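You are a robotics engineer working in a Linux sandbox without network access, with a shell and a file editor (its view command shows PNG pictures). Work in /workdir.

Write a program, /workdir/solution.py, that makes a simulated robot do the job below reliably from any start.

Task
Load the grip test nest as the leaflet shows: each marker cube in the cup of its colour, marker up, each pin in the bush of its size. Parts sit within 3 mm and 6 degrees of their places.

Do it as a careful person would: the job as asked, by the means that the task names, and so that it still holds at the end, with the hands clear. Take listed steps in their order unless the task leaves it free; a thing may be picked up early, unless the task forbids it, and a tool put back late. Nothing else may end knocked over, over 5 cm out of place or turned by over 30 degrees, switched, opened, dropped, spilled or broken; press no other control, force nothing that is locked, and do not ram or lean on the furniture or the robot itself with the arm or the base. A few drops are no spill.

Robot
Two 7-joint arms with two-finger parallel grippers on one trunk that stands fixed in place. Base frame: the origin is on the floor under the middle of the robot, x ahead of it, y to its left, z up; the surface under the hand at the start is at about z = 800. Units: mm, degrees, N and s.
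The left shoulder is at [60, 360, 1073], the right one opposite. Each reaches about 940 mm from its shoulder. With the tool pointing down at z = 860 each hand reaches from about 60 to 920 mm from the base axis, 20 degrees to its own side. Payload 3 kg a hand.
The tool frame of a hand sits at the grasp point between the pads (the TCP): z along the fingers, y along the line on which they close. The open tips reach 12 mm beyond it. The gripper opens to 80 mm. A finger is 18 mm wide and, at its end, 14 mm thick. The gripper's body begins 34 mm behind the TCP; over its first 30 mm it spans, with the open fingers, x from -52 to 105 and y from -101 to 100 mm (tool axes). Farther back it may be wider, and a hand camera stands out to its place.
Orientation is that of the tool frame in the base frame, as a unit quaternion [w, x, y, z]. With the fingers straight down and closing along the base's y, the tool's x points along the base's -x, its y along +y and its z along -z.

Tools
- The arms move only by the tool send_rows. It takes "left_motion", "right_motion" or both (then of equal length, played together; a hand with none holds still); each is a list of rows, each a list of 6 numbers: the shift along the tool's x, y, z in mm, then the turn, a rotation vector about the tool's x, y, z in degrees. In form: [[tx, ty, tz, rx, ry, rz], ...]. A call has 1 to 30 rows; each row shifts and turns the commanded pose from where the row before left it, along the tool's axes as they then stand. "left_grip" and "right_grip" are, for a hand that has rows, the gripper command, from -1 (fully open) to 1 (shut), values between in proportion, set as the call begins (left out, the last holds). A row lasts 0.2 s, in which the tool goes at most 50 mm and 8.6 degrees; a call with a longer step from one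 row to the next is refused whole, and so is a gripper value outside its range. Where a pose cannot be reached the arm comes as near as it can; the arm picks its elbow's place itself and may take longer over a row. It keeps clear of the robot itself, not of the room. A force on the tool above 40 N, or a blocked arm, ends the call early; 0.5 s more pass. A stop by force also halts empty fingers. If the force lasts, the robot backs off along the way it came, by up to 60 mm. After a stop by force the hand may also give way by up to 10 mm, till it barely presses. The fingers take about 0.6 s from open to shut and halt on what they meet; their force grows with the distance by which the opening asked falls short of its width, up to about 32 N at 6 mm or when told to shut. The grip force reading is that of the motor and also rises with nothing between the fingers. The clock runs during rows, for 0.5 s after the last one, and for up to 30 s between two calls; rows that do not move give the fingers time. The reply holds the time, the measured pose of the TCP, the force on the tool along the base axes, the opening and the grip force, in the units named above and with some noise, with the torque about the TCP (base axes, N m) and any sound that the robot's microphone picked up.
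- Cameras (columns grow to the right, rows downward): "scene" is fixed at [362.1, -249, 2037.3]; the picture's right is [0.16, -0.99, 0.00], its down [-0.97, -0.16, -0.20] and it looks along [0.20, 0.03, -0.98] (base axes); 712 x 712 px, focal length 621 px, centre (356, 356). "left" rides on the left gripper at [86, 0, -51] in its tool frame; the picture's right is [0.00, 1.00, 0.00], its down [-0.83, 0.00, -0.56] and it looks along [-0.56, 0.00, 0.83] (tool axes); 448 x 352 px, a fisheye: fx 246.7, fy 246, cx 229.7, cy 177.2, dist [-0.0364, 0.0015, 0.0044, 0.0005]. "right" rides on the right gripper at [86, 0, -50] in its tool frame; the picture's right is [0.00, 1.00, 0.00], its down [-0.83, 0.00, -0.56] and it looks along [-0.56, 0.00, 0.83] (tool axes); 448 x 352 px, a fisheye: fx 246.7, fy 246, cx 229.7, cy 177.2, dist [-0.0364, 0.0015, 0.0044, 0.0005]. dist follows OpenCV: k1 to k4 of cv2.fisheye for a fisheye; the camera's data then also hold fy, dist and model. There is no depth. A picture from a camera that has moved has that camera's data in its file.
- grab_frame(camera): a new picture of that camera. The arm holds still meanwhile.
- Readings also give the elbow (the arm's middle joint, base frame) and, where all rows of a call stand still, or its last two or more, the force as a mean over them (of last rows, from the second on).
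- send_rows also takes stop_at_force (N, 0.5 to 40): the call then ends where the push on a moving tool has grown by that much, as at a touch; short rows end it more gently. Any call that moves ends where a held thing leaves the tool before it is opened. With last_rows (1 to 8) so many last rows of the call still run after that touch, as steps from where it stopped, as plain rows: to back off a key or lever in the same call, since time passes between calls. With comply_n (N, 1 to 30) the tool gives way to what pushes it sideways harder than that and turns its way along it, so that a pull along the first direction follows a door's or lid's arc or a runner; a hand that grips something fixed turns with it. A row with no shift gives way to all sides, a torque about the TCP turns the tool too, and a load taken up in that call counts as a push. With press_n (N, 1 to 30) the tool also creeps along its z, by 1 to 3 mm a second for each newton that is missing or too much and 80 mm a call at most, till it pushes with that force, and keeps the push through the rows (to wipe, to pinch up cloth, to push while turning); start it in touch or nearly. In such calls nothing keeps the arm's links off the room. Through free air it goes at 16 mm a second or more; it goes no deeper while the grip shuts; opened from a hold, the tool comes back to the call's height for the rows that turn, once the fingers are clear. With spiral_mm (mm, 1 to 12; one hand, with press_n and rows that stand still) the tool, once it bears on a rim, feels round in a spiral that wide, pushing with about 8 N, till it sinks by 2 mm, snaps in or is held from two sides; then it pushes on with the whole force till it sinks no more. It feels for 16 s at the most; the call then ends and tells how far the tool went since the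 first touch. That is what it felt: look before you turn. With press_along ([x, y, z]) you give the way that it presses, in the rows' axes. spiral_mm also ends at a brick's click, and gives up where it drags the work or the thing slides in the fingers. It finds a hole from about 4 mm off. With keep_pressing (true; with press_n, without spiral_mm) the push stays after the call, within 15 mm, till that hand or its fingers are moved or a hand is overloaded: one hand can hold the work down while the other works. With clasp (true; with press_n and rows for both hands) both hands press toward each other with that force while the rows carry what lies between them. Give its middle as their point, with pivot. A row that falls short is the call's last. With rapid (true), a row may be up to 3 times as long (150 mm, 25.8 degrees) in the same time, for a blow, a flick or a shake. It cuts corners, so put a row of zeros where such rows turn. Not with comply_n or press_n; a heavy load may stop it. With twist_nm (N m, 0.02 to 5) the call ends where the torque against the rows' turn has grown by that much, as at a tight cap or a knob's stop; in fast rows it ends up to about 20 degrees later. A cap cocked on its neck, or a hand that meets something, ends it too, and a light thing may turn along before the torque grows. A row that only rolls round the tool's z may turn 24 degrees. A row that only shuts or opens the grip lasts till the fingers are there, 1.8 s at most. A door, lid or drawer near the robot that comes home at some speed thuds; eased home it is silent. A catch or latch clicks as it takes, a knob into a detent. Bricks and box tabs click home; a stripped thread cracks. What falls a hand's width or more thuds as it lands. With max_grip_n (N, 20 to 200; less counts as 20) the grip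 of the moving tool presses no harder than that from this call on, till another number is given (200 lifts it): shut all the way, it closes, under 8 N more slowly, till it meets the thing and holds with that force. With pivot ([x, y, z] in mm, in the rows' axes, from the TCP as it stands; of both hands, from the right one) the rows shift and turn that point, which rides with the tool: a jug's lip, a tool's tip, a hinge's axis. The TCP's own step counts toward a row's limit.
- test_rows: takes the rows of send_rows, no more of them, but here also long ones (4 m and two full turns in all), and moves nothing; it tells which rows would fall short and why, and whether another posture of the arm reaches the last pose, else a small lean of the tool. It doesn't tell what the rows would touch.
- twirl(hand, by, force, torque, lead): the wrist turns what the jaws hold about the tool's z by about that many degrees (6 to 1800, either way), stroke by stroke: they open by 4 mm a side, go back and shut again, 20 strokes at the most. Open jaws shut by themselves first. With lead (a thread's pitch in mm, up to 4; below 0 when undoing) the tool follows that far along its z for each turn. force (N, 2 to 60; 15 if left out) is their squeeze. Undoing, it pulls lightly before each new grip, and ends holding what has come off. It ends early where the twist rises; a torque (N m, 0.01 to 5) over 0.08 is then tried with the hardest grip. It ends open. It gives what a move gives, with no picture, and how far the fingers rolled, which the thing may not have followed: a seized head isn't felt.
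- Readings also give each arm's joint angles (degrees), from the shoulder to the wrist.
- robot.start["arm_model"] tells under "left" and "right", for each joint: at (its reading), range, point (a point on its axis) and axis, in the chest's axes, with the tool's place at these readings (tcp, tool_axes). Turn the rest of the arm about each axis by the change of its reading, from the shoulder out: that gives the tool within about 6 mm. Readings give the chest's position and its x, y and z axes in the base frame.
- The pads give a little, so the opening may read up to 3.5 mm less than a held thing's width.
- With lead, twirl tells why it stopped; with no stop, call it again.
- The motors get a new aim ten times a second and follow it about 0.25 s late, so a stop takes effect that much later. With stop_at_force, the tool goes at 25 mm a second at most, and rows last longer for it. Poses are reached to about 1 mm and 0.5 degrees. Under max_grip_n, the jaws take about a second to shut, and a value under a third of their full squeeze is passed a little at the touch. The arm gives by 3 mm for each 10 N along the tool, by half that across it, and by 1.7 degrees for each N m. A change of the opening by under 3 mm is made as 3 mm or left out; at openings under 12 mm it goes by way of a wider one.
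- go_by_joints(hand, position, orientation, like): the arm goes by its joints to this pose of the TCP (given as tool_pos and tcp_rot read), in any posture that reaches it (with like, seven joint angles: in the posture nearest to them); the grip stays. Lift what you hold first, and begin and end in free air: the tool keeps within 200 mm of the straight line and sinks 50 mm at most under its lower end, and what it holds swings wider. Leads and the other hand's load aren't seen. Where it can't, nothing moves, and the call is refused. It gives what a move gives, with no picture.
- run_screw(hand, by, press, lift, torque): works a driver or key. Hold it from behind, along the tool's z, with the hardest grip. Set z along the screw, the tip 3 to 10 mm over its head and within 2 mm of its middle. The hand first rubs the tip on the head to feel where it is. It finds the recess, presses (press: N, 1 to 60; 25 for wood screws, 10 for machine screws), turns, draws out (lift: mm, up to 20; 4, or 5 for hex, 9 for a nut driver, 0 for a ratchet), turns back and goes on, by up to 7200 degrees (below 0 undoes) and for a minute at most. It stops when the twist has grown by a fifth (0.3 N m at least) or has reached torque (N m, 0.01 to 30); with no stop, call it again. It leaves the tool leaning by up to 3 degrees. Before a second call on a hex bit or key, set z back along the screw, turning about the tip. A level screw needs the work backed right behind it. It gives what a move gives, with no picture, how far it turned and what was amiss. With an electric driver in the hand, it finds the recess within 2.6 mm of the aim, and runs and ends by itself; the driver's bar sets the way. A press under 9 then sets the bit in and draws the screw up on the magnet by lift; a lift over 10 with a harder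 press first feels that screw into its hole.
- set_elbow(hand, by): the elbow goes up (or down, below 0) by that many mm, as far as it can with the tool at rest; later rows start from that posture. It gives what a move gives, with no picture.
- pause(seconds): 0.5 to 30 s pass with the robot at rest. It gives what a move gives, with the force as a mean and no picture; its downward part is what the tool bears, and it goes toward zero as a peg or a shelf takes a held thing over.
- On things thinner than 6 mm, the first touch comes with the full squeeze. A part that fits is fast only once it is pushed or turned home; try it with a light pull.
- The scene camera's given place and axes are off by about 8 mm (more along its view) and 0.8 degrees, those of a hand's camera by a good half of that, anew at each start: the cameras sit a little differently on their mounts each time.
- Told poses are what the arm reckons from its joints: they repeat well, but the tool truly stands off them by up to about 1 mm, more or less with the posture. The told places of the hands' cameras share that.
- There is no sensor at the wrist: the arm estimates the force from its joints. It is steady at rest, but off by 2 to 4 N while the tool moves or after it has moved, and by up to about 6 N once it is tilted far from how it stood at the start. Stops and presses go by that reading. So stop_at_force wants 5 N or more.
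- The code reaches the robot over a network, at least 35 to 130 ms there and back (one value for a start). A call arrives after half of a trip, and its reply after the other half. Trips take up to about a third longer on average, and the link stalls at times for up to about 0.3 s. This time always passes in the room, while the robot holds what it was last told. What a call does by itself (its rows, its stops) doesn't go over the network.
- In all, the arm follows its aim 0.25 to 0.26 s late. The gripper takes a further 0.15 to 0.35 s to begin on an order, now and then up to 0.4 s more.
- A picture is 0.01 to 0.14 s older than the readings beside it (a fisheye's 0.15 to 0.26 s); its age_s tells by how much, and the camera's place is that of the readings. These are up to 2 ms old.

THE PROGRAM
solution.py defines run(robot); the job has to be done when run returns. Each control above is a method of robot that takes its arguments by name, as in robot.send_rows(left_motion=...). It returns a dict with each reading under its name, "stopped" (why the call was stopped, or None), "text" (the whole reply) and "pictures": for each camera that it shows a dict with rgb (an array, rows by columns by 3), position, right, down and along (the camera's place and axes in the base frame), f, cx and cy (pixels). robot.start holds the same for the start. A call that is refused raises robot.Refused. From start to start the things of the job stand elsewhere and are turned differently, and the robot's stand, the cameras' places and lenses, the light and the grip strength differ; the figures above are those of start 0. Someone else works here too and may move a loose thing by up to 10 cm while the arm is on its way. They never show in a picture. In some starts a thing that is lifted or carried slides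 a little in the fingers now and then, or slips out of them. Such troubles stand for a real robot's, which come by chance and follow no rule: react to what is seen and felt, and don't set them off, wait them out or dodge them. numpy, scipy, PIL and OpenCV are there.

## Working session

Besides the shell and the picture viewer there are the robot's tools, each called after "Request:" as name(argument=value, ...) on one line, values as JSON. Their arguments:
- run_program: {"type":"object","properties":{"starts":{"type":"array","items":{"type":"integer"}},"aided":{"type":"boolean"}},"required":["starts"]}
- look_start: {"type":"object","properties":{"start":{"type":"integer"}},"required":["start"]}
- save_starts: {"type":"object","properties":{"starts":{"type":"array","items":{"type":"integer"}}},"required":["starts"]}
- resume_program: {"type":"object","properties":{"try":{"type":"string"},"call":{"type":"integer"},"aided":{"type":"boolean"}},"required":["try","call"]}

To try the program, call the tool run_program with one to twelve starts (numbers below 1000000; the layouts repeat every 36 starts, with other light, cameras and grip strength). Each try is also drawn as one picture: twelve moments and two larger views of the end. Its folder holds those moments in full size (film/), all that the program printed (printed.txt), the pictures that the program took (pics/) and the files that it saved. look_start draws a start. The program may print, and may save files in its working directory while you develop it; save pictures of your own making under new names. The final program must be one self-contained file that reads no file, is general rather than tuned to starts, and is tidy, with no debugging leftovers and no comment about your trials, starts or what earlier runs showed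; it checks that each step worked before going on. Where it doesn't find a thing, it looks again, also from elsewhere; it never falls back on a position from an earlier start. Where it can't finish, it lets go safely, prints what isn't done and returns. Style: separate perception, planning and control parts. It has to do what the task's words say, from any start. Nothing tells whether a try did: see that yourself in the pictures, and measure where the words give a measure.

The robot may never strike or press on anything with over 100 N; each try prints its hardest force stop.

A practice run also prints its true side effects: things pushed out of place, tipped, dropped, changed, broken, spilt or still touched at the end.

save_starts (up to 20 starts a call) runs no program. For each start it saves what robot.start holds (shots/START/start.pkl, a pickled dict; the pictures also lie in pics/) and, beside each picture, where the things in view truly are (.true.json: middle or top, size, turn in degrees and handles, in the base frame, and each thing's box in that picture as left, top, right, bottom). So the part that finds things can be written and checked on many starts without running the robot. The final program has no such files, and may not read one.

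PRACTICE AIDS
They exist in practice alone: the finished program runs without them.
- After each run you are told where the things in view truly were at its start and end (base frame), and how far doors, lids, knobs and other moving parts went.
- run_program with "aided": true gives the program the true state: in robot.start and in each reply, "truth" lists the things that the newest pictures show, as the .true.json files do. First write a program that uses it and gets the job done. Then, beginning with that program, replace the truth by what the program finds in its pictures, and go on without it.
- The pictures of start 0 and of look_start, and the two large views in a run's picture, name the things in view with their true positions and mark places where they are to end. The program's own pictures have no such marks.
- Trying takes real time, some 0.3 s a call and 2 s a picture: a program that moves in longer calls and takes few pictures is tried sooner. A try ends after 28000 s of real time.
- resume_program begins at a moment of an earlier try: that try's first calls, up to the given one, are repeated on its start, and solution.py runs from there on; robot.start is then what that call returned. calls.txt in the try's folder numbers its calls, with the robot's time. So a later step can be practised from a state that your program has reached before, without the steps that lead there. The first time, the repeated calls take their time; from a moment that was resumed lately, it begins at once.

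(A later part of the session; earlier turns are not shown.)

```bash
cd /workdir && ls && wc -l src/*.py dev/*.py && cat build.sh && cat src/a_geometry.py src/b_shapes.py
```

```text
build.sh
core.py
dev
pics
runs
shots
solution.py
src
start0
truth.py
v
   191 src/a_geometry.py
   364 src/b_shapes.py
   223 src/c_view.py
   158 src/d_detect.py
   222 src/e_world.py
   277 src/f_plan.py
   303 src/g_control.py
    27 dev/bias.py
    19 dev/bias2.py
    33 dev/cam.py
    26 dev/colours.py
    53 dev/decode.py
     7 dev/diff.py
    20 dev/furn.py
    19 dev/furn2.py
    57 dev/hooks.py
    11 dev/kin0.py
    30 dev/kin1.py
    12 dev/mont.py
    16 dev/nestfit.py
    72 dev/nestfit2.py
    30 dev/nestfit3.py
     8 dev/sub.py
    16 dev/t_detect.py
    29 dev/t_plan.py
    50 dev/util.py
    32 dev/xlib.py
  2305 total
#!/bin/bash
cd /workdir; cat src/[a-z]_*.py > core.py
if [ "$1" = dev ]; then cat core.py dev/hooks.py $2 > solution.py; fi
if [ "$1" = final ]; then cp core.py solution.py; fi
"""Loads the grip test nest: five marker cubes into their cups, three pins into their bushes.

The parts go in the leaflet's order and each marker is turned as the leaflet draws it.  The file
has five sections: geometry, the shapes of the things, perception (pictures to poses), planning
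(poses to grasps and paths) and control (moves, checks and the job).  Units: mm, degrees, N.
"""
import functools
import itertools
from collections import namedtuple

import cv2
import numpy as np
from scipy.spatial.transform import Rotation, Slerp

# ======================================================================================
# Geometry.  A pose is a 4 x 4 matrix; most helpers also take stacks of them.
# ======================================================================================

X, Y, Z = np.eye(3)
TOOL_DOWN = np.diag([-1.0, 1.0, -1.0])


def unit(v):
    return v / (np.linalg.norm(v, axis=-1, keepdims=True) + 1e-12)


def wrap(degrees):
    return (degrees + 180.0) % 360.0 - 180.0


def turn(axis, degrees):
    """The rotation (or rotations) about a unit axis."""
    cross = np.cross(np.eye(3), axis)
    a = np.radians(np.asarray(degrees, float))[..., None, None]
    return np.eye(3) + np.sin(a) * cross + (1.0 - np.cos(a)) * (cross @ cross)


def turn_onto(a, b):
    """The smallest rotation that takes direction a to direction b."""
    return turn(unit(np.cross(a, b)), angle_between(a, b))


def from_rotvec(degrees):
    return Rotation.from_rotvec(degrees, degrees=True).as_matrix()


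def to_rotvec(rotation):
    return Rotation.from_matrix(rotation).as_rotvec(degrees=True)


def pose(position=(0.0, 0.0, 0.0), rotation=np.eye(3)):
    position, rotation = np.asarray(position, float), np.asarray(rotation, float)
    result = np.zeros(np.broadcast_shapes(position.shape[:-1], rotation.shape[:-2]) + (4, 4))
    result[..., :3, :3], result[..., :3, 3], result[..., 3, 3] = rotation, position, 1.0
    return result


def flat(x, y, z, yaw=0.0):
    return pose((x, y, z), turn(Z, yaw))


def pos(poses):
    return poses[..., :3, 3]


def rot(poses):
    return poses[..., :3, :3]


def inverse(poses):
    back = np.swapaxes(rot(poses), -1, -2)
    return pose(-(back @ pos(poses)[..., None])[..., 0], back)


def transform(frame, points):
    return np.asarray(points, float) @ rot(frame).T + pos(frame)


def shifted(poses, shift):
    return pose(pos(poses) + shift, rot(poses))


def bearing(vectors):
    return np.degrees(np.arctan2(vectors[..., 1], vectors[..., 0]))


def yaw_of(poses):
    return bearing(rot(poses)[..., 0])


def angle_between(a, b):
    return np.degrees(np.arccos(np.clip(np.sum(a * b, axis=-1), -1.0, 1.0)))


def apart(a, b):
    """The distance and the angle between two poses."""
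    return np.linalg.norm(pos(a) - pos(b)), np.linalg.norm(to_rotvec(rot(a).T @ rot(b)))


def tool_rotation(yaw, pitch=0.0, roll=0.0):
    """Fingers down at no pitch and roll; a pitch above 0 raises the camera's side."""
    return turn(Z, yaw) @ TOOL_DOWN @ turn(Y, pitch) @ turn(X, roll)


def tool_angles(rotation):
    """Yaw, pitch and roll as tool_rotation takes them."""
    yaw, pitch, roll = Rotation.from_matrix(rotation @ TOOL_DOWN).as_euler("ZYX", degrees=True)
    return np.array([yaw, pitch, -roll])


class Boxes:
    """A solid, or several, as a set of oriented boxes."""

    def __init__(self, frames=(), halves=()):
        self.frames = np.reshape(frames, (-1, 4, 4))
        self.halves = np.reshape(halves, (-1, 3))

    @classmethod
    def span(cls, xs, ys, zs, frame=np.eye(4)):
        bounds = np.array([xs, ys, zs], float)
        return cls(frame @ pose(bounds.mean(1)), np.ptp(bounds, axis=1) / 2)

    @classmethod
    def column(cls, radius, zs, frame=np.eye(4)):
        """An upright cylinder, as the octagon within it."""
        long, short = radius * 0.924, radius * 0.383
        return cls.join(cls.span((-long, long), (-short, short), zs, frame @ flat(0, 0, 0, a))
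                        for a in (0, 45, 90, 135))

    @classmethod
    def join(cls, solids):
        solids = [cls(), *solids]
        return cls(np.concatenate([s.frames for s in solids]),
                   np.concatenate([s.halves for s in solids]))

    def __add__(self, other):
        return Boxes.join([self, other])

    def placed(self, frame):
        return Boxes(frame @ self.frames, self.halves)

    def grown(self, margin):
        return Boxes(self.frames, self.halves + margin)

    def local(self, points):
        """The points in the axes of each box: boxes by points by 3."""
        return (points[None] - pos(self.frames)[:, None]) @ rot(self.frames)

    def distance(self, points):
        """How far each point lies from the nearest box."""
        outside = np.maximum(np.abs(self.local(points)) - self.halves[:, None], 0.0)
        return np.linalg.norm(outside, axis=2).min(0, initial=np.inf)

    def hide(self, points, eye):
        """Which points have a box between them and the eye."""
        start = self.local(points)
        step = self.local(eye[None]) - start
        step[np.abs(step) < 1e-9] = 1e-9
        reach = np.copysign(self.halves[:, None], step)
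        enter, leave = ((-reach - start) / step).max(2), ((reach - start) / step).min(2)
        return ((leave > np.maximum(enter, 0.0)) & (enter < 1.0)).any(0)

    def clearance(self, poses, others, limit=30.0):
        """For this solid at each pose, its gap to the others up to limit; below 0 in overlap."""
        mine = poses[:, None] @ self.frames
        centres = others.local(pos(mine).reshape(-1, 3))
        rough = np.linalg.norm(np.maximum(np.abs(centres) - others.halves[:, None], 0.0), axis=2)
        rough = rough.reshape(len(others.halves), *mine.shape[:2])
        other, index, own = np.nonzero(rough - np.linalg.norm(self.halves, axis=1) < limit)
        result = np.full(len(poses), float(limit))
        relative = inverse(others.frames)[other] @ mine[index, own]
        np.minimum.at(result, index, box_gap(others.halves[other], self.halves[own], relative))
        return result


def box_gap(half_a, half_b, b_in_a):
    """The widest gap along the fifteen separating axes, for pairs of boxes."""
    r, t, size = rot(b_in_a), pos(b_in_a), np.abs(rot(b_in_a))
    gap = (np.abs(t) - half_a - np.einsum("nij,nj->ni", size, half_b)).max(1)
    along_b = np.abs(np.einsum("ni,nij->nj", t, r))
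    gap = np.maximum(gap, (along_b - half_b - np.einsum("ni,nij->nj", half_a, size)).max(1))
    for i, j in itertools.product(range(3), repeat=2):
        i1, i2, j1, j2 = (i + 1) % 3, (i + 2) % 3, (j + 1) % 3, (j + 2) % 3
        length = np.hypot(r[:, i1, j], r[:, i2, j])
        free = (np.abs(t[:, i2] * r[:, i1, j] - t[:, i1] * r[:, i2, j])
                - half_a[:, i1] * size[:, i2, j] - half_a[:, i2] * size[:, i1, j]
                - half_b[:, j1] * size[:, i, j2] - half_b[:, j2] * size[:, i, j1])
        gap = np.where(length > 0.05, np.maximum(gap, free / np.maximum(length, 0.05)), gap)
    return gap


# ======================================================================================
# The things: their solid shapes, and the edges that they show to a camera.
# ======================================================================================

TABLE_Z = 800.0
ORDER = ("blue", "yellow", "red", "green", "orange", "copper", "steel", "brass")
HUES = {"blue": (-126, 25), "yellow": (45, 10), "red": (3, 9), "green": (129, 25),
        "orange": (20, 8), "copper": (21, 10), "brass": (40, 10)}  # middle and spread
HUE_AXES = np.array([[1.0, -0.5, -0.5], [0.0, 0.866, -0.866]])
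MARKERS = {"blue": "11011 01110 01010 01011 11100", "yellow": "11100 00101 10110 01001 11011",
           "red": "10110 01101 11001 00111 10010", "green": "01101 10011 00110 11100 01011",
           "orange": "00111 11010 01001 10101 01110"}
BENCH_MARKER = "011100 001000 100100 000001 010010 111011"
PIN_RADII = {"copper": 10.5, "steel": 6.5, "brass": 8.5}

BRIGHTER = np.ones(3) / 3.0
EITHER_WAY = np.zeros(3)

# Samples of edges: where they are, their direction, a direction into their inner side and how
# the colour changes toward that side (EITHER_WAY where that depends on light and background).
Edges = namedtuple("Edges", "points along inward contrast")


def edges(points, along, inward, contrast):
    return Edges(*np.broadcast_arrays(points, along, inward, contrast))


def join_edges(groups):
    return Edges(*(np.concatenate(field) for field in zip(*groups)))


def place_edges(group, frame):
    return Edges(transform(frame, group.points), group.along @ rot(frame).T,
                 group.inward @ rot(frame).T, group.contrast)


def pick_edges(group, keep):
    return Edges(*(field[keep] for field in group))


def line(middle, along, half, inward, contrast, count=7):
    steps = np.linspace(-half, half, count)[:, None]
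    return edges(middle + steps * along, along, inward, contrast)


def circle(centre, radius, contrast, count=20):
    """A level circle, whose inner side is toward its centre."""
    outward = turn(Z, np.arange(count) * 360.0 / count) @ X
    return edges(centre + radius * outward, np.cross(Z, outward), -outward, contrast)


def tint(name):
    """The change of colour from grey toward a thing's own."""
    if name not in HUES:
        return EITHER_WAY
    return unit(turn(Z, HUES[name][0])[:2, 0] @ HUE_AXES)


def box_edges(half, eye, outline, crease, count=7):
    """The outline and the creases of a box round the origin."""
    groups = []
    for i, j in ((0, 1), (0, 2), (1, 2)):
        along = np.eye(3)[3 - i - j]
        for a, b in itertools.product(np.outer((1, -1), np.eye(3)[i]), np.outer((1, -1), np.eye(3)[j])):
            middle = (a + b) * half
            facing = np.array([a, b]) @ unit(eye - middle)
            if facing.max() > 0.12 and np.abs(facing).min() > 0.03:
                inward = -b if facing[0] > facing[1] else -a
                contrast = crease if facing.min() > 0 else outline
                groups.append(line(middle, along, 0.8 * half @ along, inward, contrast, count))
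    return join_edges(groups)


class Marker:
    """A square black and white pattern in the plane z = 0, with a black frame on white."""

    def __init__(self, rows, side):
        self.bits = np.array([[int(c) for c in row] for row in rows.split()], np.uint8)
        self.side = side
        cells = np.pad(np.pad(self.bits, 1), 1, constant_values=1).astype(float)
        step, mid = side / (len(cells) - 2), (len(cells) - 1) / 2
        groups = []
        for (di, dj), across, along in (((0, 1), X, Y), ((1, 0), -Y, X)):
            for (i, j), change in np.ndenumerate(np.diff(cells, axis=dj)):
                if change:
                    middle = step * np.array([j + dj / 2 - mid, mid - i - di / 2, 0.0])
                    groups.append(edges(middle[None], along, across * change, BRIGHTER))
        self.pattern = join_edges(groups)
        rows, columns = np.indices(cells.shape).reshape(2, -1)
        self.centres = step * np.c_[columns - mid, mid - rows, 0 * rows]
        self.white = cells.ravel() > 0
        self.corners = side / 2 * np.array([[-1, 1, 0], [1, 1, 0], [1, -1, 0], [-1, -1, 0]])


class Thing:
    """Something on the bench: its pose (None while not known) and the thing that holds it."""

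    solid = Boxes()
    convex, round = True, False

    def __init__(self, name):
        self.name, self.pose, self.holder = name, None, None
        self.whereabouts = None  # the point at which it was last seen or felt

    def edges(self, eye):
        """The edges that face an eye; both in the thing's own axes."""
        raise NotImplementedError


class Die(Thing):
    """The coloured body of a cube, whichever way its marker faces."""

    HALF = 19.0
    width = 2 * HALF
    solid = Boxes(np.eye(4), [HALF] * 3)

    def edges(self, eye):
        return box_edges(np.full(3, self.HALF - 0.35), eye, tint(self.name), EITHER_WAY, 9)


class Cube(Die):
    """A die with its marker on the face toward +z."""

    def __init__(self, name):
        super().__init__(name)
        self.marker = Marker(MARKERS[name], 28.0)

    def misfit(self, place, wanted):
        """How far, in mm and degrees, the cube at one pose is from another."""
        return apart(place, wanted)

    def edges(self, eye):
        body = super().edges(eye)
        if unit(eye - self.HALF * Z)[2] < 0.2:
            return pick_edges(body, body.contrast.any(1))
        body = pick_edges(body, body.contrast.any(1) & (body.points[:, 2] < self.HALF - 1))
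        return join_edges([body, place_edges(self.marker.pattern, pose(self.HALF * Z))])


class Pin(Thing):
    """A metal cylinder along z whose ends are alike."""

    HALF = 30.0
    CHAMFER = 0.8
    round = True

    def __init__(self, name):
        super().__init__(name)
        self.radius = PIN_RADII[name]
        self.width = 2 * self.radius
        self.solid = Boxes.column(self.radius, (-self.HALF, self.HALF))

    def misfit(self, place, wanted):
        """How far, in mm and degrees, the pin at one pose is from another."""
        angle = angle_between(rot(place)[:, 2], rot(wanted)[:, 2])
        return np.linalg.norm(pos(place) - pos(wanted)), min(angle, 180.0 - angle)

    def edges(self, eye):
        groups, colour = [], tint(self.name)
        off_axis = np.hypot(*eye[:2])
        if off_axis > 2 * self.radius:
            spread = np.degrees(np.arccos(self.radius / off_axis))
            for outward in turn(Z, [spread, -spread]) @ (eye * (1, 1, 0) / off_axis):
                groups.append(line(self.radius * outward, Z, self.HALF - 3, -outward, colour, 19))
        for end in (Z, -Z):
            rim = circle(end * (self.HALF - self.CHAMFER / 2), self.radius - self.CHAMFER / 2, colour)
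            sight = unit(eye - rim.points)
            wall, cap = -np.sum(sight * rim.inward, 1), sight @ end
            far_side = pick_edges(rim, (wall < -0.1) & (cap > 0.1))
            near_side = pick_edges(rim, (wall > 0.1) & (cap < -0.05))
            crease = pick_edges(rim, (wall > 0.1) & (cap > 0.35))
            groups += [far_side, edges(near_side.points, near_side.along, -end, colour),
                       edges(*crease[:3], EITHER_WAY)]
        return join_edges(groups)


class Nest(Thing):
    """The plate with its cups and bushes; the origin is on the table under its middle."""

    PLATE = (98.0, 125.0, 8.0)
    CUPS = {"blue": (0.0, -25.5, 842.0, 45.0), "yellow": (-61.0, 35.5, 826.0, 30.0),
            "red": (61.0, 35.5, 826.0, 0.0), "green": (-61.0, -86.5, 812.0, 15.0),
            "orange": (61.0, -86.5, 812.0, -30.0)}
    CUP_INNER, CUP_OUTER, CUP_DEPTH = 20.25, 23.6, 12.0
    BUSHES = {"copper": (-60.0, 102.45), "steel": (0.0, 102.45), "brass": (60.0, 102.45)}
    BUSH_PLAY, BUSH_WALL, BUSH_TOP, BUSH_FLOOR = 0.35, 4.4, 29.4, 8.0
    convex = False

    def __init__(self):
        super().__init__("nest")
        self.filled = set()
        x, y, top = self.PLATE
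        inner, outer = self.CUP_INNER, self.CUP_OUTER
        solids = [Boxes.span((-x, x), (-y, y), (0, top))]
        for name in self.CUPS:
            floor = self.cup(name)
            solids.append(Boxes.span((-outer, outer), (-outer, outer), (-pos(floor)[2], 0), floor))
            solids += [Boxes.span((inner, outer), (-outer, outer), (0, self.CUP_DEPTH),
                                  floor @ flat(0, 0, 0, a)) for a in (0, 90, 180, 270)]
        for name, place in self.BUSHES.items():
            solids.append(Boxes.column(self.bore(name) + self.BUSH_WALL, (0, self.BUSH_TOP),
                                       flat(*place, 0)))
        self.solid = Boxes.join(solids)

    def cup(self, name):
        x, y, floor, yaw = self.CUPS[name]
        return flat(x, y, floor - TABLE_Z, yaw)

    def bore(self, name):
        return PIN_RADII[name] + self.BUSH_PLAY

    def slot(self, part):
        """Where a part belongs, in the nest's axes."""
        if part.name in self.CUPS:
            return self.cup(part.name) @ pose(part.HALF * Z)
        return flat(*self.BUSHES[part.name], self.BUSH_FLOOR + part.HALF)

    def seat(self, part):
        return self.pose @ self.slot(part)

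    def depth(self, part):
        """How deep a part sits in its seat."""
        return self.CUP_DEPTH if part.name in self.CUPS else self.BUSH_TOP - self.BUSH_FLOOR

    def edges(self, eye):
        groups = []
        for name, quarter in itertools.product(self.CUPS, (0, 90, 180, 270)):
            frame = self.cup(name) @ flat(0, 0, 0, quarter)
            groups.append(place_edges(self.wall_edges(name, transform(inverse(frame), eye)), frame))
        for name, place in self.BUSHES.items():
            top = np.array([*place, self.BUSH_TOP])
            outer = circle(top, self.bore(name) + self.BUSH_WALL, -BRIGHTER)
            wall = -np.sum(unit(eye - outer.points) * outer.inward, 1)
            groups += [pick_edges(outer, wall < -0.03),
                       edges(*pick_edges(outer, wall > 0.15)[:3], BRIGHTER)]
            if name not in self.filled:
                groups.append(circle(top, self.bore(name), -BRIGHTER))
        return join_edges(groups)

    def wall_edges(self, name, eye):
        """Where the colour of the cup wall at +x ends, on its outer and its inner side."""
        groups, top = [], self.CUP_DEPTH * Z
        for x, outward in ((self.CUP_OUTER, X), (self.CUP_INNER, -X)):
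            if (eye - x * X) @ outward > 0:
                groups.append(line(x * X, Y, 15.0, Z - outward, tint(name)))
            else:
                groups.append(line(x * X + top, Y, 15.0, -outward, tint(name)))
        return join_edges(groups[:1] if name in self.filled else groups)


class PinBlock(Thing):
    """The block in which the pins are stored; the origin is on the table under its middle."""

    HALVES = np.array([65.0, 25.0, 15.0])
    HOLES = {"copper": 42.0, "steel": 0.0, "brass": -42.0}
    FLOOR = 6.0
    solid = Boxes(pose(HALVES[2] * Z), HALVES)

    def __init__(self):
        super().__init__("pin block")

    def slot(self, pin):
        """A pin in its hole, in the block's axes."""
        return flat(self.HOLES[pin.name], 0, self.FLOOR + pin.HALF)

    def edges(self, eye):
        middle = self.HALVES[2] * Z
        body = box_edges(self.HALVES - 0.3, eye - middle, EITHER_WAY, EITHER_WAY, 12)
        return place_edges(body, pose(middle))


class Rack(Thing):
    """The tray with six pockets for cubes; the origin is on the table under its middle."""

    HALVES = np.array([110.0, 77.0, 11.0])
    PITCH, POCKET, FLOOR = 66.0, 22.0, 8.0
    POCKETS = {"yellow": (-66.0, 33.0), "orange": (0.0, 33.0),
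               "red": (-66.0, -33.0), "green": (0.0, -33.0)}
    convex = False

    def __init__(self):
        super().__init__("rack")
        (x, y, _), top, rib = self.HALVES, 2 * self.HALVES[2], self.PITCH / 2 - self.POCKET
        solids = [Boxes.span((-x, x), (-y, y), (0, self.FLOOR))]
        solids += [Boxes.span((-x, x), (v - rib, v + rib), (0, top)) for v in (-66, 0, 66)]
        solids += [Boxes.span((u - rib, u + rib), (-y, y), (0, top)) for u in (-99, -33, 33, 99)]
        self.solid = Boxes.join(solids)

    def slot(self, cube):
        """A cube in its pocket, in the rack's axes."""
        return flat(*self.POCKETS[cube.name], self.FLOOR + cube.HALF)

    def edges(self, eye):
        middle = self.HALVES[2] * Z
        groups = [place_edges(box_edges(self.HALVES, eye - middle, EITHER_WAY, EITHER_WAY, 12),
                              pose(middle))]
        for u, v, out in itertools.product((-66, 0, 66), (-33, 33), (X, Y, -X, -Y)):
            rim = np.array([u, v, 2 * self.HALVES[2]]) + self.POCKET * out
            groups.append(line(rim, np.cross(Z, out), 14.0, out, BRIGHTER, 4))
        return join_edges(groups)


class Group(Thing):
    """A holder with its contents, which hide some of its edges and may add their own."""

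    convex = False

    def __init__(self, holder, contents, with_edges):
        super().__init__(holder.name)
        members = [(holder, np.eye(4)), *contents]
        self.shown = members if with_edges else members[:1]
        self.solid = Boxes.join(thing.solid.placed(place) for thing, place in members)

    def edges(self, eye):
        return join_edges(place_edges(thing.edges(transform(inverse(place), eye)), place)
                          for thing, place in self.shown)


class Bench(Thing):
    """The bench and its furniture, in the axes of the large marker in its corner."""

    TOP = Boxes.span((-1193, 56), (-630, 255), (-30, 0))
    marker = Marker(BENCH_MARKER, 82.0)
    solid = Boxes.join([
        Boxes.span((-479, -59), (0, 12), (0, 300), pose((0, 23, 0), turn(X, -28))),  # leaflet
        Boxes.span((-525, -490), (40, 170), (0, 18)),  # pen
        Boxes.span((-840, -576), (-3, 150), (0, 50)),  # console
        Boxes.span((-835, -580), (20, 120), (0, 80)),  # its controls
        Boxes.span((-840, -576), (110, 160), (0, 125)),  # its display
        Boxes.span((-954, -828), (-329, -231), (0, 15)),  # chequered board
        Boxes.span((-1181, -1011), (-345, -125), (0, 21)),  # scale
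        Boxes.span((-1156, -1056), (-80, -10), (0, 32)),  # sponge
        Boxes.span((-1166, -1071), (15, 105), (0, 260)),  # spray bottle
        Boxes.span((-1186, -936), (175, 255), (0, 115))])  # socket

    def __init__(self):
        super().__init__("bench")

    def edges(self, eye):
        return self.marker.pattern


TABLE = Boxes.span((0, 1600), (-1600, 1600), (TABLE_Z - 300, TABLE_Z))

# The hand, in the tool's axes.
PALM = Boxes.span((-25, 25), (-103, 103), (-56, -34))
WRIST = Boxes.join([Boxes.span((-32, 32), (-107, 107), (-155, -56)),
                    Boxes.span((-53, -28), (-19, 19), (-86, -43)),
                    Boxes.span((-47, 47), (-47, 47), (-270, -100))])
CAMERA = pose((86.0, 0.0, -51.0), turn(Y, -34.0))
CAMERA_BODY = (Boxes.span((-14, 14), (-14, 14), (-26, 1), CAMERA)
               + Boxes.span((30, 90), (-8, 8), (-105, -62)))


def gripper(opening):
    return Boxes.join([PALM, WRIST, CAMERA_BODY, fingers(opening)])


def fingers(opening):
    steps = ((9.5, (0, 15), (-10, 12)), (10, (7, 21), (-18, -10)), (11, (9, 27), (-35, -18)))
    return Boxes.join(Boxes.span((-x, x), side * (opening / 2 + np.array(ys)), zs)
                      for side in (1, -1) for x, ys, zs in steps)
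```

```bash
cd /workdir && cat src/c_view.py src/d_detect.py
```

```text
# ======================================================================================
# Perception
# ======================================================================================


class Mount:
    """How a camera truly sits, relative to the place that is told for it."""

    def __init__(self):
        self.offset = np.eye(4)


class View:
    """One picture, balanced so that the bench is a neutral grey of 1, with its camera model."""

    def __init__(self, picture, mount, tool_from_camera=None, opening=80.0):
        axes = np.array([picture["right"], picture["down"], picture["along"]], float).T
        self.told = pose(picture["position"], Rotation.from_matrix(axes).as_matrix())
        self.mount, self.tool, self.hand = mount, None, Boxes()
        if tool_from_camera is not None:
            self.tool = self.told @ tool_from_camera
            self.hand = (PALM + fingers(opening)).grown(1.0).placed(self.tool)
        self.focal = np.array([picture["f"], picture.get("fy", picture["f"])])
        self.centre = np.array([picture["cx"], picture["cy"]])
        self.fisheye = picture["dist"] if picture.get("model") == "fisheye" else None
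        self.rgb = picture["rgb"]
        image = cv2.GaussianBlur(self.rgb.astype(np.float32), (0, 0), 0.6)
        pixels = image[::4, ::4].reshape(-1, 3)
        low, high = np.percentile(pixels.sum(1), (55, 85))
        grey = np.median(pixels[(pixels.sum(1) >= low) & (pixels.sum(1) <= high)], axis=0)
        self.image = image / np.maximum(grey, 1.0)

    @property
    def camera(self):
        return self.told @ self.mount.offset

    @property
    def eye(self):
        return pos(self.camera)

    def bend(self, angle):
        return np.polyval([*self.fisheye[::-1], 1.0], angle * angle)

    def project(self, points):
        local = (points - self.eye) @ rot(self.camera)
        if self.fisheye is None:
            return local[..., :2] / np.maximum(local[..., 2:], 1.0) * self.focal + self.centre
        radius = np.linalg.norm(local[..., :2], axis=-1, keepdims=True) + 1e-9
        angle = np.arctan2(radius, local[..., 2:])
        return local[..., :2] * angle * self.bend(angle) / radius * self.focal + self.centre

    def rays(self, pixels):
        plane = (np.asarray(pixels, float) - self.centre) / self.focal
        radius = np.linalg.norm(plane, axis=-1, keepdims=True) + 1e-9
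        angle = np.arctan(radius)
        if self.fisheye is not None:
            for _ in range(6):
                angle = radius / self.bend(angle)
        local = np.concatenate([plane * np.sin(angle) / radius, np.cos(angle)], axis=-1)
        return local @ rot(self.camera).T

    def on_level(self, pixels, z):
        """Where the rays of these pixels meet the level plane at height z."""
        rays = self.rays(pixels)
        return self.eye + rays * (z - self.eye[2]) / np.minimum(rays[..., 2:], -0.02)

    def within(self, pixels, margin=4):
        inside = ((pixels > margin) & (pixels < np.array(self.rgb.shape[1::-1]) - 1 - margin)).all(-1)
        if self.fisheye is not None:
            inside &= np.linalg.norm(pixels - self.centre, axis=-1) < 232 - margin
        return inside

    def sample(self, pixels, image=None):
        """The image at a two-dimensional array of pixels."""
        return cv2.remap(self.image if image is None else image, pixels.astype(np.float32), None,
                         cv2.INTER_LINEAR, borderMode=cv2.BORDER_CONSTANT)

    def chroma(self):
        """Hue and saturation of each pixel."""
        a, b = np.moveaxis(self.image @ HUE_AXES.T.astype(np.float32), 2, 0)
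        return np.degrees(np.arctan2(b, a)), np.hypot(a, b) / (self.image.mean(2) + 0.1)

    def likeness(self, name):
        """From 0 to 1, how much each pixel has the named thing's colour."""
        (hue, saturation), (middle, spread) = self.chroma, HUES[name]
        strong = np.clip((saturation - 0.14) / 0.16, 0.0, 1.0)
        return (strong * np.exp(-(wrap(hue - middle) / spread) ** 4)).astype(np.float32)

    def shows(self, points, others):
        """Which points are in the picture and hidden neither by the hand nor by the others."""
        return self.within(self.project(points)) & ~(self.hand + others).hide(points, self.eye)


def visible_edges(thing, place, view, others):
    own = Boxes() if thing.convex else thing.solid.grown(-0.3).placed(place)
    group = place_edges(thing.edges(transform(inverse(place), view.eye)), place)
    return pick_edges(group, view.shows(group.points, others + own))


# Edge samples matched in a picture: the model's points, the pixels found for them, the edges'
# normals in the picture, the trust in each, and how many samples were looked for.
Matches = namedtuple("Matches", "points pixels normals weights sought")


def match_edges(view, group, window):
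    """Finds each model edge in the picture, within window pixels across it."""
    if not len(group.points):
        return Matches(np.zeros((0, 3)), np.zeros((0, 2)), np.zeros((0, 2)), np.zeros(0), 0)
    pixels = view.project(group.points)
    along = unit(view.project(group.points + 0.1 * group.along) - pixels)
    normals = along[:, ::-1] * (1, -1)
    inward = view.project(group.points + 0.1 * group.inward) - pixels
    normals *= np.sign(np.sum(normals * inward, 1, keepdims=True) + 1e-12)
    steps = np.arange(-np.ceil(2 * window) - 2, np.ceil(2 * window) + 3) / 2
    track = pixels[:, None] + steps[:, None] * normals[:, None]
    profile = np.mean([view.sample(track + k * along[:, None]) for k in (-1.3, 0, 1.3)], axis=0)
    slope, steps = profile[:, 2:] - profile[:, :-2], steps[2:-2]
    response = np.where(group.contrast.any(1)[:, None], np.einsum("nkc,nc->nk", slope, group.contrast),
                        np.sqrt(np.mean(slope ** 2, axis=2)))
    before, here, after = response[:, :-2], response[:, 1:-1], response[:, 2:]
    peaks = np.where((here > before) & (here >= after) & (here > 0.012), here, 0.0)
    best = (np.sqrt(peaks) * np.exp(-(steps / window) ** 2)).argmax(1)
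    rows = np.arange(len(best))
    found = peaks[rows, best] > 0
    before, here, after = before[rows, best], here[rows, best], after[rows, best]
    offset = steps[best] + 0.25 * (before - after) / np.minimum(before - 2 * here + after, -1e-9)
    return Matches(group.points[found], (pixels + offset[:, None] * normals)[found], normals[found],
                   np.minimum(here[found] / 0.05, 1.0), len(found))


def freedom(shift=30.0, lift=30.0, tilt=20.0, spin=20.0):
    """How far a fit may take a pose from its first guess, along and about the base axes."""
    return np.array([shift, shift, lift, tilt, tilt, spin])


ON_LEVEL = freedom(lift=0.05, tilt=0.01)
UPRIGHT = freedom(tilt=0.01)
TRACK = freedom(lift=1.0, tilt=0.2)
SEATED = freedom(lift=2.0, tilt=1.0)
ANY_WAY = freedom()
MOUNT_PLAY = np.array([4.0, 4.0, 4.0, 0.5, 0.5, 0.5])
COARSE, FINE = (8.0, 5.0, 3.0, 2.0, 1.5), (3.0, 2.0, 1.5)
PIXEL_NOISE, EDGE_BLEED = 0.5, 0.5

# A fitted pose, the share of the model's edges that the pictures confirm, and their number.
Fit = namedtuple("Fit", "pose share count")


def twist_between(a, b):
    return np.r_[pos(b) - pos(a), to_rotvec(rot(b) @ rot(a).T)]


def edge_errors(view, matches, points):
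    """The pixel errors across the edges, and their gradients with respect to the points."""
    pixels = view.project(points)
    gradient = np.stack([np.sum((view.project(points + 0.05 * axis) - pixels) * matches.normals, 1)
                         for axis in np.eye(3)], axis=1) / 0.05
    return np.sum((pixels - matches.pixels) * matches.normals, 1), gradient


def fit_together(guesses, views, others, play, windows=COARSE, mount=None, axes=np.eye(3)):
    """Fits things, given as (thing, pose) pairs, to the views; also their mount, if given.

    play is the freedom of each pose along and about the given axes.
    """
    places = [place.copy() for _, place in guesses]
    whiten = np.kron(np.eye(2), axes.T) / play[:, None]
    for window in windows:
        sightings = []
        for (index, (thing, _)), view in itertools.product(enumerate(guesses), views):
            rest = Boxes.join(t.solid.placed(p) for (t, _), p in zip(guesses, places) if t is not thing)
            matches = match_edges(view, visible_edges(thing, places[index], view, others + rest), window)
            sightings.append((index, view, matches, transform(inverse(places[index]), matches.points)))
        for _ in range(3):
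            size = 6 * len(places) + 6
            normal, right = np.zeros((size, size)), np.zeros(size)
            for index, view, matches, local in sightings:
                points = transform(places[index], local)
                error, gradient = edge_errors(view, matches, points)
                jacobian = np.zeros((len(error), size))
                jacobian[:, 6 * index:6 * index + 6] = np.c_[
                    gradient, np.radians(np.cross(points - pos(places[index]), gradient))]
                if mount:
                    jacobian[:, -6:] = -np.c_[gradient @ rot(view.told), np.radians(
                        np.cross(points - view.eye, gradient)) @ rot(view.told)]
                weight = matches.weights / (1 + (error / max(0.4, window / 3)) ** 2) / PIXEL_NOISE ** 2
                # Light and blur move all edges in or out alike, which must not count as size.
                common = weight @ jacobian / (weight.sum() + 1 / EDGE_BLEED ** 2)
                weighted = weight[:, None] * (jacobian - common)
                normal += weighted.T @ jacobian
                right -= weighted.T @ error
            priors = [(whiten, twist_between(guess, place)) for (_, guess), place in zip(guesses, places)]
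            priors.append((np.diag(1 / MOUNT_PLAY), twist_between(np.eye(4), (mount or Mount()).offset)))
            for index, (scale, offset) in enumerate(priors):
                block = slice(6 * index, 6 * index + 6)
                normal[block, block] += scale.T @ scale
                right[block] -= scale.T @ scale @ offset
            for index, (thing, _) in enumerate(guesses):
                if thing.round:
                    axis, block = rot(places[index])[:, 2], slice(6 * index + 3, 6 * index + 6)
                    normal[block, block] += 1e4 * np.outer(axis, axis)
            *steps, mount_step = np.linalg.solve(normal, right).reshape(-1, 6)
            places = [nudged(place, step) for place, step in zip(places, steps)]
            if mount:
                mount.offset = nudged(mount.offset, mount_step)
    confirmed, sought = np.zeros(len(places)), np.zeros(len(places))
    for index, view, matches, local in sightings:
        error = edge_errors(view, matches, transform(places[index], local))[0]
        error -= np.clip(np.median(error), -EDGE_BLEED, EDGE_BLEED) if len(error) else 0.0
        confirmed[index] += np.sum(np.minimum(2 * matches.weights, 1.0) * (np.abs(error) < 1.0))
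        sought[index] += matches.sought
    return [Fit(place, good / max(total, 1), good) for place, good, total in zip(places, confirmed, sought)]


def nudged(place, twist):
    return pose(pos(place) + twist[:3], from_rotvec(twist[3:]) @ rot(place))


def fit(thing, guess, views, others, play, windows=COARSE, axes=np.eye(3)):
    return fit_together([(thing, guess)], views, others, play, windows, axes=axes)[0]


# ---- First guesses from a whole picture ----


def marker_corners(view, marker):
    """The corners, in pixels, of each place where the picture shows this marker."""
    zoom = 3 if view.fisheye is None else 2
    codes = cv2.aruco.Dictionary.getByteListFromBits(marker.bits)
    settings = cv2.aruco.DetectorParameters()
    settings.adaptiveThreshWinSizeMin, settings.adaptiveThreshWinSizeMax = 11, 51
    settings.adaptiveThreshWinSizeStep = 20
    settings.polygonalApproxAccuracyRate = 0.06
    settings.minMarkerDistanceRate = 0.02
    settings.errorCorrectionRate = 1.0
    settings.perspectiveRemoveIgnoredMarginPerCell = 0.25
    settings.perspectiveRemovePixelPerCell = 8
    detector = cv2.aruco.ArucoDetector(cv2.aruco.Dictionary(codes, len(marker.bits), 2), settings)
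    grey = cv2.resize(view.rgb.min(2), None, fx=zoom, fy=zoom, interpolation=cv2.INTER_CUBIC)
    return [(corners[0] + 0.5) / zoom - 0.5 for corners in detector.detectMarkers(grey)[0]]


def rigid_match(local, seen):
    """The level pose that lays the local points on the seen ones."""
    a, b = local - local.mean(0), seen - seen.mean(0)
    yaw = np.degrees(np.arctan2(np.sum(np.cross(a, b)[:, 2]), np.sum(a[:, :2] * b[:, :2])))
    return pose(seen.mean(0) - turn(Z, yaw) @ local.mean(0), turn(Z, yaw))


def level_markers(view, marker, z):
    """Poses of the marker, taken to lie level at height z."""
    spots = [view.on_level(corners, z) for corners in marker_corners(view, marker)]
    sides = [np.linalg.norm(spot - np.roll(spot, 1, axis=0), axis=1) for spot in spots]
    return [rigid_match(marker.corners, spot) for spot, side in zip(spots, sides)
            if np.abs(side / marker.side - 1).max() < 0.3]


def free_markers(view, marker):
    """Poses of the marker, however it lies; each sighting allows two."""
    places = []
    for corners in marker_corners(view, marker):
        rays = view.rays(corners)
        facing = pose(view.eye, turn_onto(Z, unit(rays.mean(0))))
        local = rays @ rot(facing)
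        _, turns, shifts, _ = cv2.solvePnPGeneric(
            marker.corners.astype(float), np.ascontiguousarray(local[:, :2] / local[:, 2:]),
            np.eye(3), None, flags=cv2.SOLVEPNP_IPPE_SQUARE)
        places += [facing @ pose(t.ravel(), cv2.Rodrigues(r)[0]) for r, t in zip(turns, shifts)]
    return places


def level_grid(centre, reach, step, z):
    """A square of points at height z; rows run along y and columns along x."""
    steps = np.arange(-reach, reach + step / 2, step)
    return np.stack(np.broadcast_arrays(centre[0] + steps, centre[1] + steps[:, None], z), axis=-1)


def nest_guess(view, nest):
    """The pose that puts a ring of each cup's colour where that cup belongs."""
    step, centre = 4.0, view.on_level(view.centre, TABLE_Z)
    reach = 700.0 if view.fisheye is None else 360.0
    radius = np.linalg.norm(level_grid((0, 0), 40, step, 0), axis=2)
    ring, off = (radius > 19) & (radius < 32), (radius < 12) | (radius > 36)
    kernel = (ring / ring.sum() - 0.6 * off / off.sum()).astype(np.float32)
    rings = {}
    for name, (_, _, floor, _) in nest.CUPS.items():
        grid = level_grid(centre, reach, step, floor + nest.CUP_DEPTH)
        rings[name] = np.clip(cv2.filter2D(view.sample(view.project(grid), view.likeness(name)), -1, kernel), 0, 0.45)
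    best = (-1.0, None)
    for yaw in np.arange(0.0, 360.0, 3.0):
        total = 0.0
        for name, plane in rings.items():
            dx, dy, _ = turn(Z, yaw) @ pos(nest.cup(name)) / step
            total = total + cv2.warpAffine(plane, np.float32([[1, 0, -dx], [0, 1, -dy]]), plane.shape)
        x, y, _ = grid[np.unravel_index(total.argmax(), total.shape)]
        best = max(best, (total.max(), flat(x, y, TABLE_Z, yaw)), key=lambda entry: entry[0])
    return best[1]


def colour_patches(view, name, z, known=Boxes()):
    """Patches of a part's colour and size, as points at height z, but not on the known solids."""
    mask = view.likeness(name) > 0.5
    if len(known.halves) and len(rows):
        mask[rows, columns] = ~known.hide(view.on_level(np.c_[columns, rows], TABLE_Z), view.eye)
    mask = cv2.morphologyEx(mask.astype(np.uint8), cv2.MORPH_OPEN, np.ones((2, 2), np.uint8))
    count, labels = cv2.connectedComponents(mask)
    patches = []
    for label in range(1, count):
        points = view.on_level(np.argwhere(labels == label)[:, ::-1], z)
        distance = np.linalg.norm(points.mean(0) - view.eye)
        area = len(points) * (distance / view.focal[0]) ** 2
        if 120 < area < 4500 and len(points) >= 25 and (view.fisheye is None or distance < 650):
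            patches.append(points)
    return sorted(patches, key=len, reverse=True)[:8]


def changed_spots(view, earlier, z):
    """Where, at height z, something of a part's size has come or gone between two pictures."""
    change = view.image - earlier.image
    detail = np.abs(cv2.GaussianBlur(change, (0, 0), 1.0) - cv2.GaussianBlur(change, (0, 0), 8.0)).max(2)
    strength = cv2.GaussianBlur(np.minimum(detail, 0.15), (0, 0), 5.0)
    peaks = (strength == cv2.dilate(strength, np.ones((25, 25)))) & (strength > 1.5 * np.median(strength) + 0.008)
    spots = []
    for row, column in np.argwhere(peaks):
        weights = np.zeros_like(detail)
        near = np.s_[max(row - 20, 0):row + 21, max(column - 20, 0):column + 21]
        weights[near] = np.clip(detail[near] - 0.3 * strength[row, column], 0.0, 0.1)
        moments = cv2.moments(weights)
        spots.append(view.on_level(np.array([moments["m10"], moments["m01"]]) / moments["m00"], z))
    return spots


def marker_contrast(cube, place, views, others):
    """How much brighter the marker's white cells are than its black ones; None if out of sight."""
    points = transform(place, cube.marker.centres + cube.HALF * Z)
    contrasts = []
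    for view in views:
        if unit(view.eye - points.mean(0)) @ rot(place)[:, 2] > 0.2 and view.shows(points, others).mean() > 0.6:
            values = view.sample(view.project(points)[None])[0].min(1)
            contrasts.append(values[cube.marker.white].mean() - values[~cube.marker.white].mean())
    return max(contrasts, default=None)


def with_marker(cube, place, views, others):
    """Of the 24 poses that fill the same room, the one that has the marker where it is."""
    def evidence(candidate):
        contrast = marker_contrast(cube, candidate, views, others)
        return 0.12 - 0.02 * rot(candidate)[2, 2] if contrast is None else contrast
    return max(place @ pose(rotation=Rotation.create_group("O").as_matrix()), key=evidence)


def block_guesses(view, block, stored):
    """Poses of the pin block that put its coloured pins on patches of their colours."""
    z = TABLE_Z + block.FLOOR + 44.0
    spots = {pin.name: [patch.mean(0) for patch in colour_patches(view, pin.name, z)]
             for pin in stored if pin.name in HUES}
    holes = {name: np.array([block.HOLES[name], 0.0, z - TABLE_Z]) for name in spots}
    if len(spots) == 2:
        local = np.array(list(holes.values()))
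        return [rigid_match(local, np.array(pair)) for pair in itertools.product(*spots.values())
                if abs(np.linalg.norm(pair[0] - pair[1]) - np.linalg.norm(local[0] - local[1])) < 14]
    return [pose(spot, turn(Z, yaw)) @ pose(-holes[name])
            for name in spots for spot in spots[name][:3] for yaw in range(0, 360, 12)]


def best_fit(thing, guesses, views, others, play, keep=3, windows=COARSE, axes=np.eye(3)):
    """Tries each guess briefly, fits the likeliest in full and returns the best, or None."""
    if len(guesses) > keep:
        trials = [fit(thing, guess, views, others, play, (windows[0], 3.0), axes) for guess in guesses]
        guesses = [trial.pose for trial in sorted(trials, key=merit, reverse=True)[:keep]]
    return max((fit(thing, guess, views, others, play, windows, axes) for guess in guesses),
               key=merit, default=None)


def merit(result):
    """A fit's share of confirmed edges, lessened where few of them were in sight."""
    return 0.0 if result is None else result.share * result.count / (result.count + 6.0)
```

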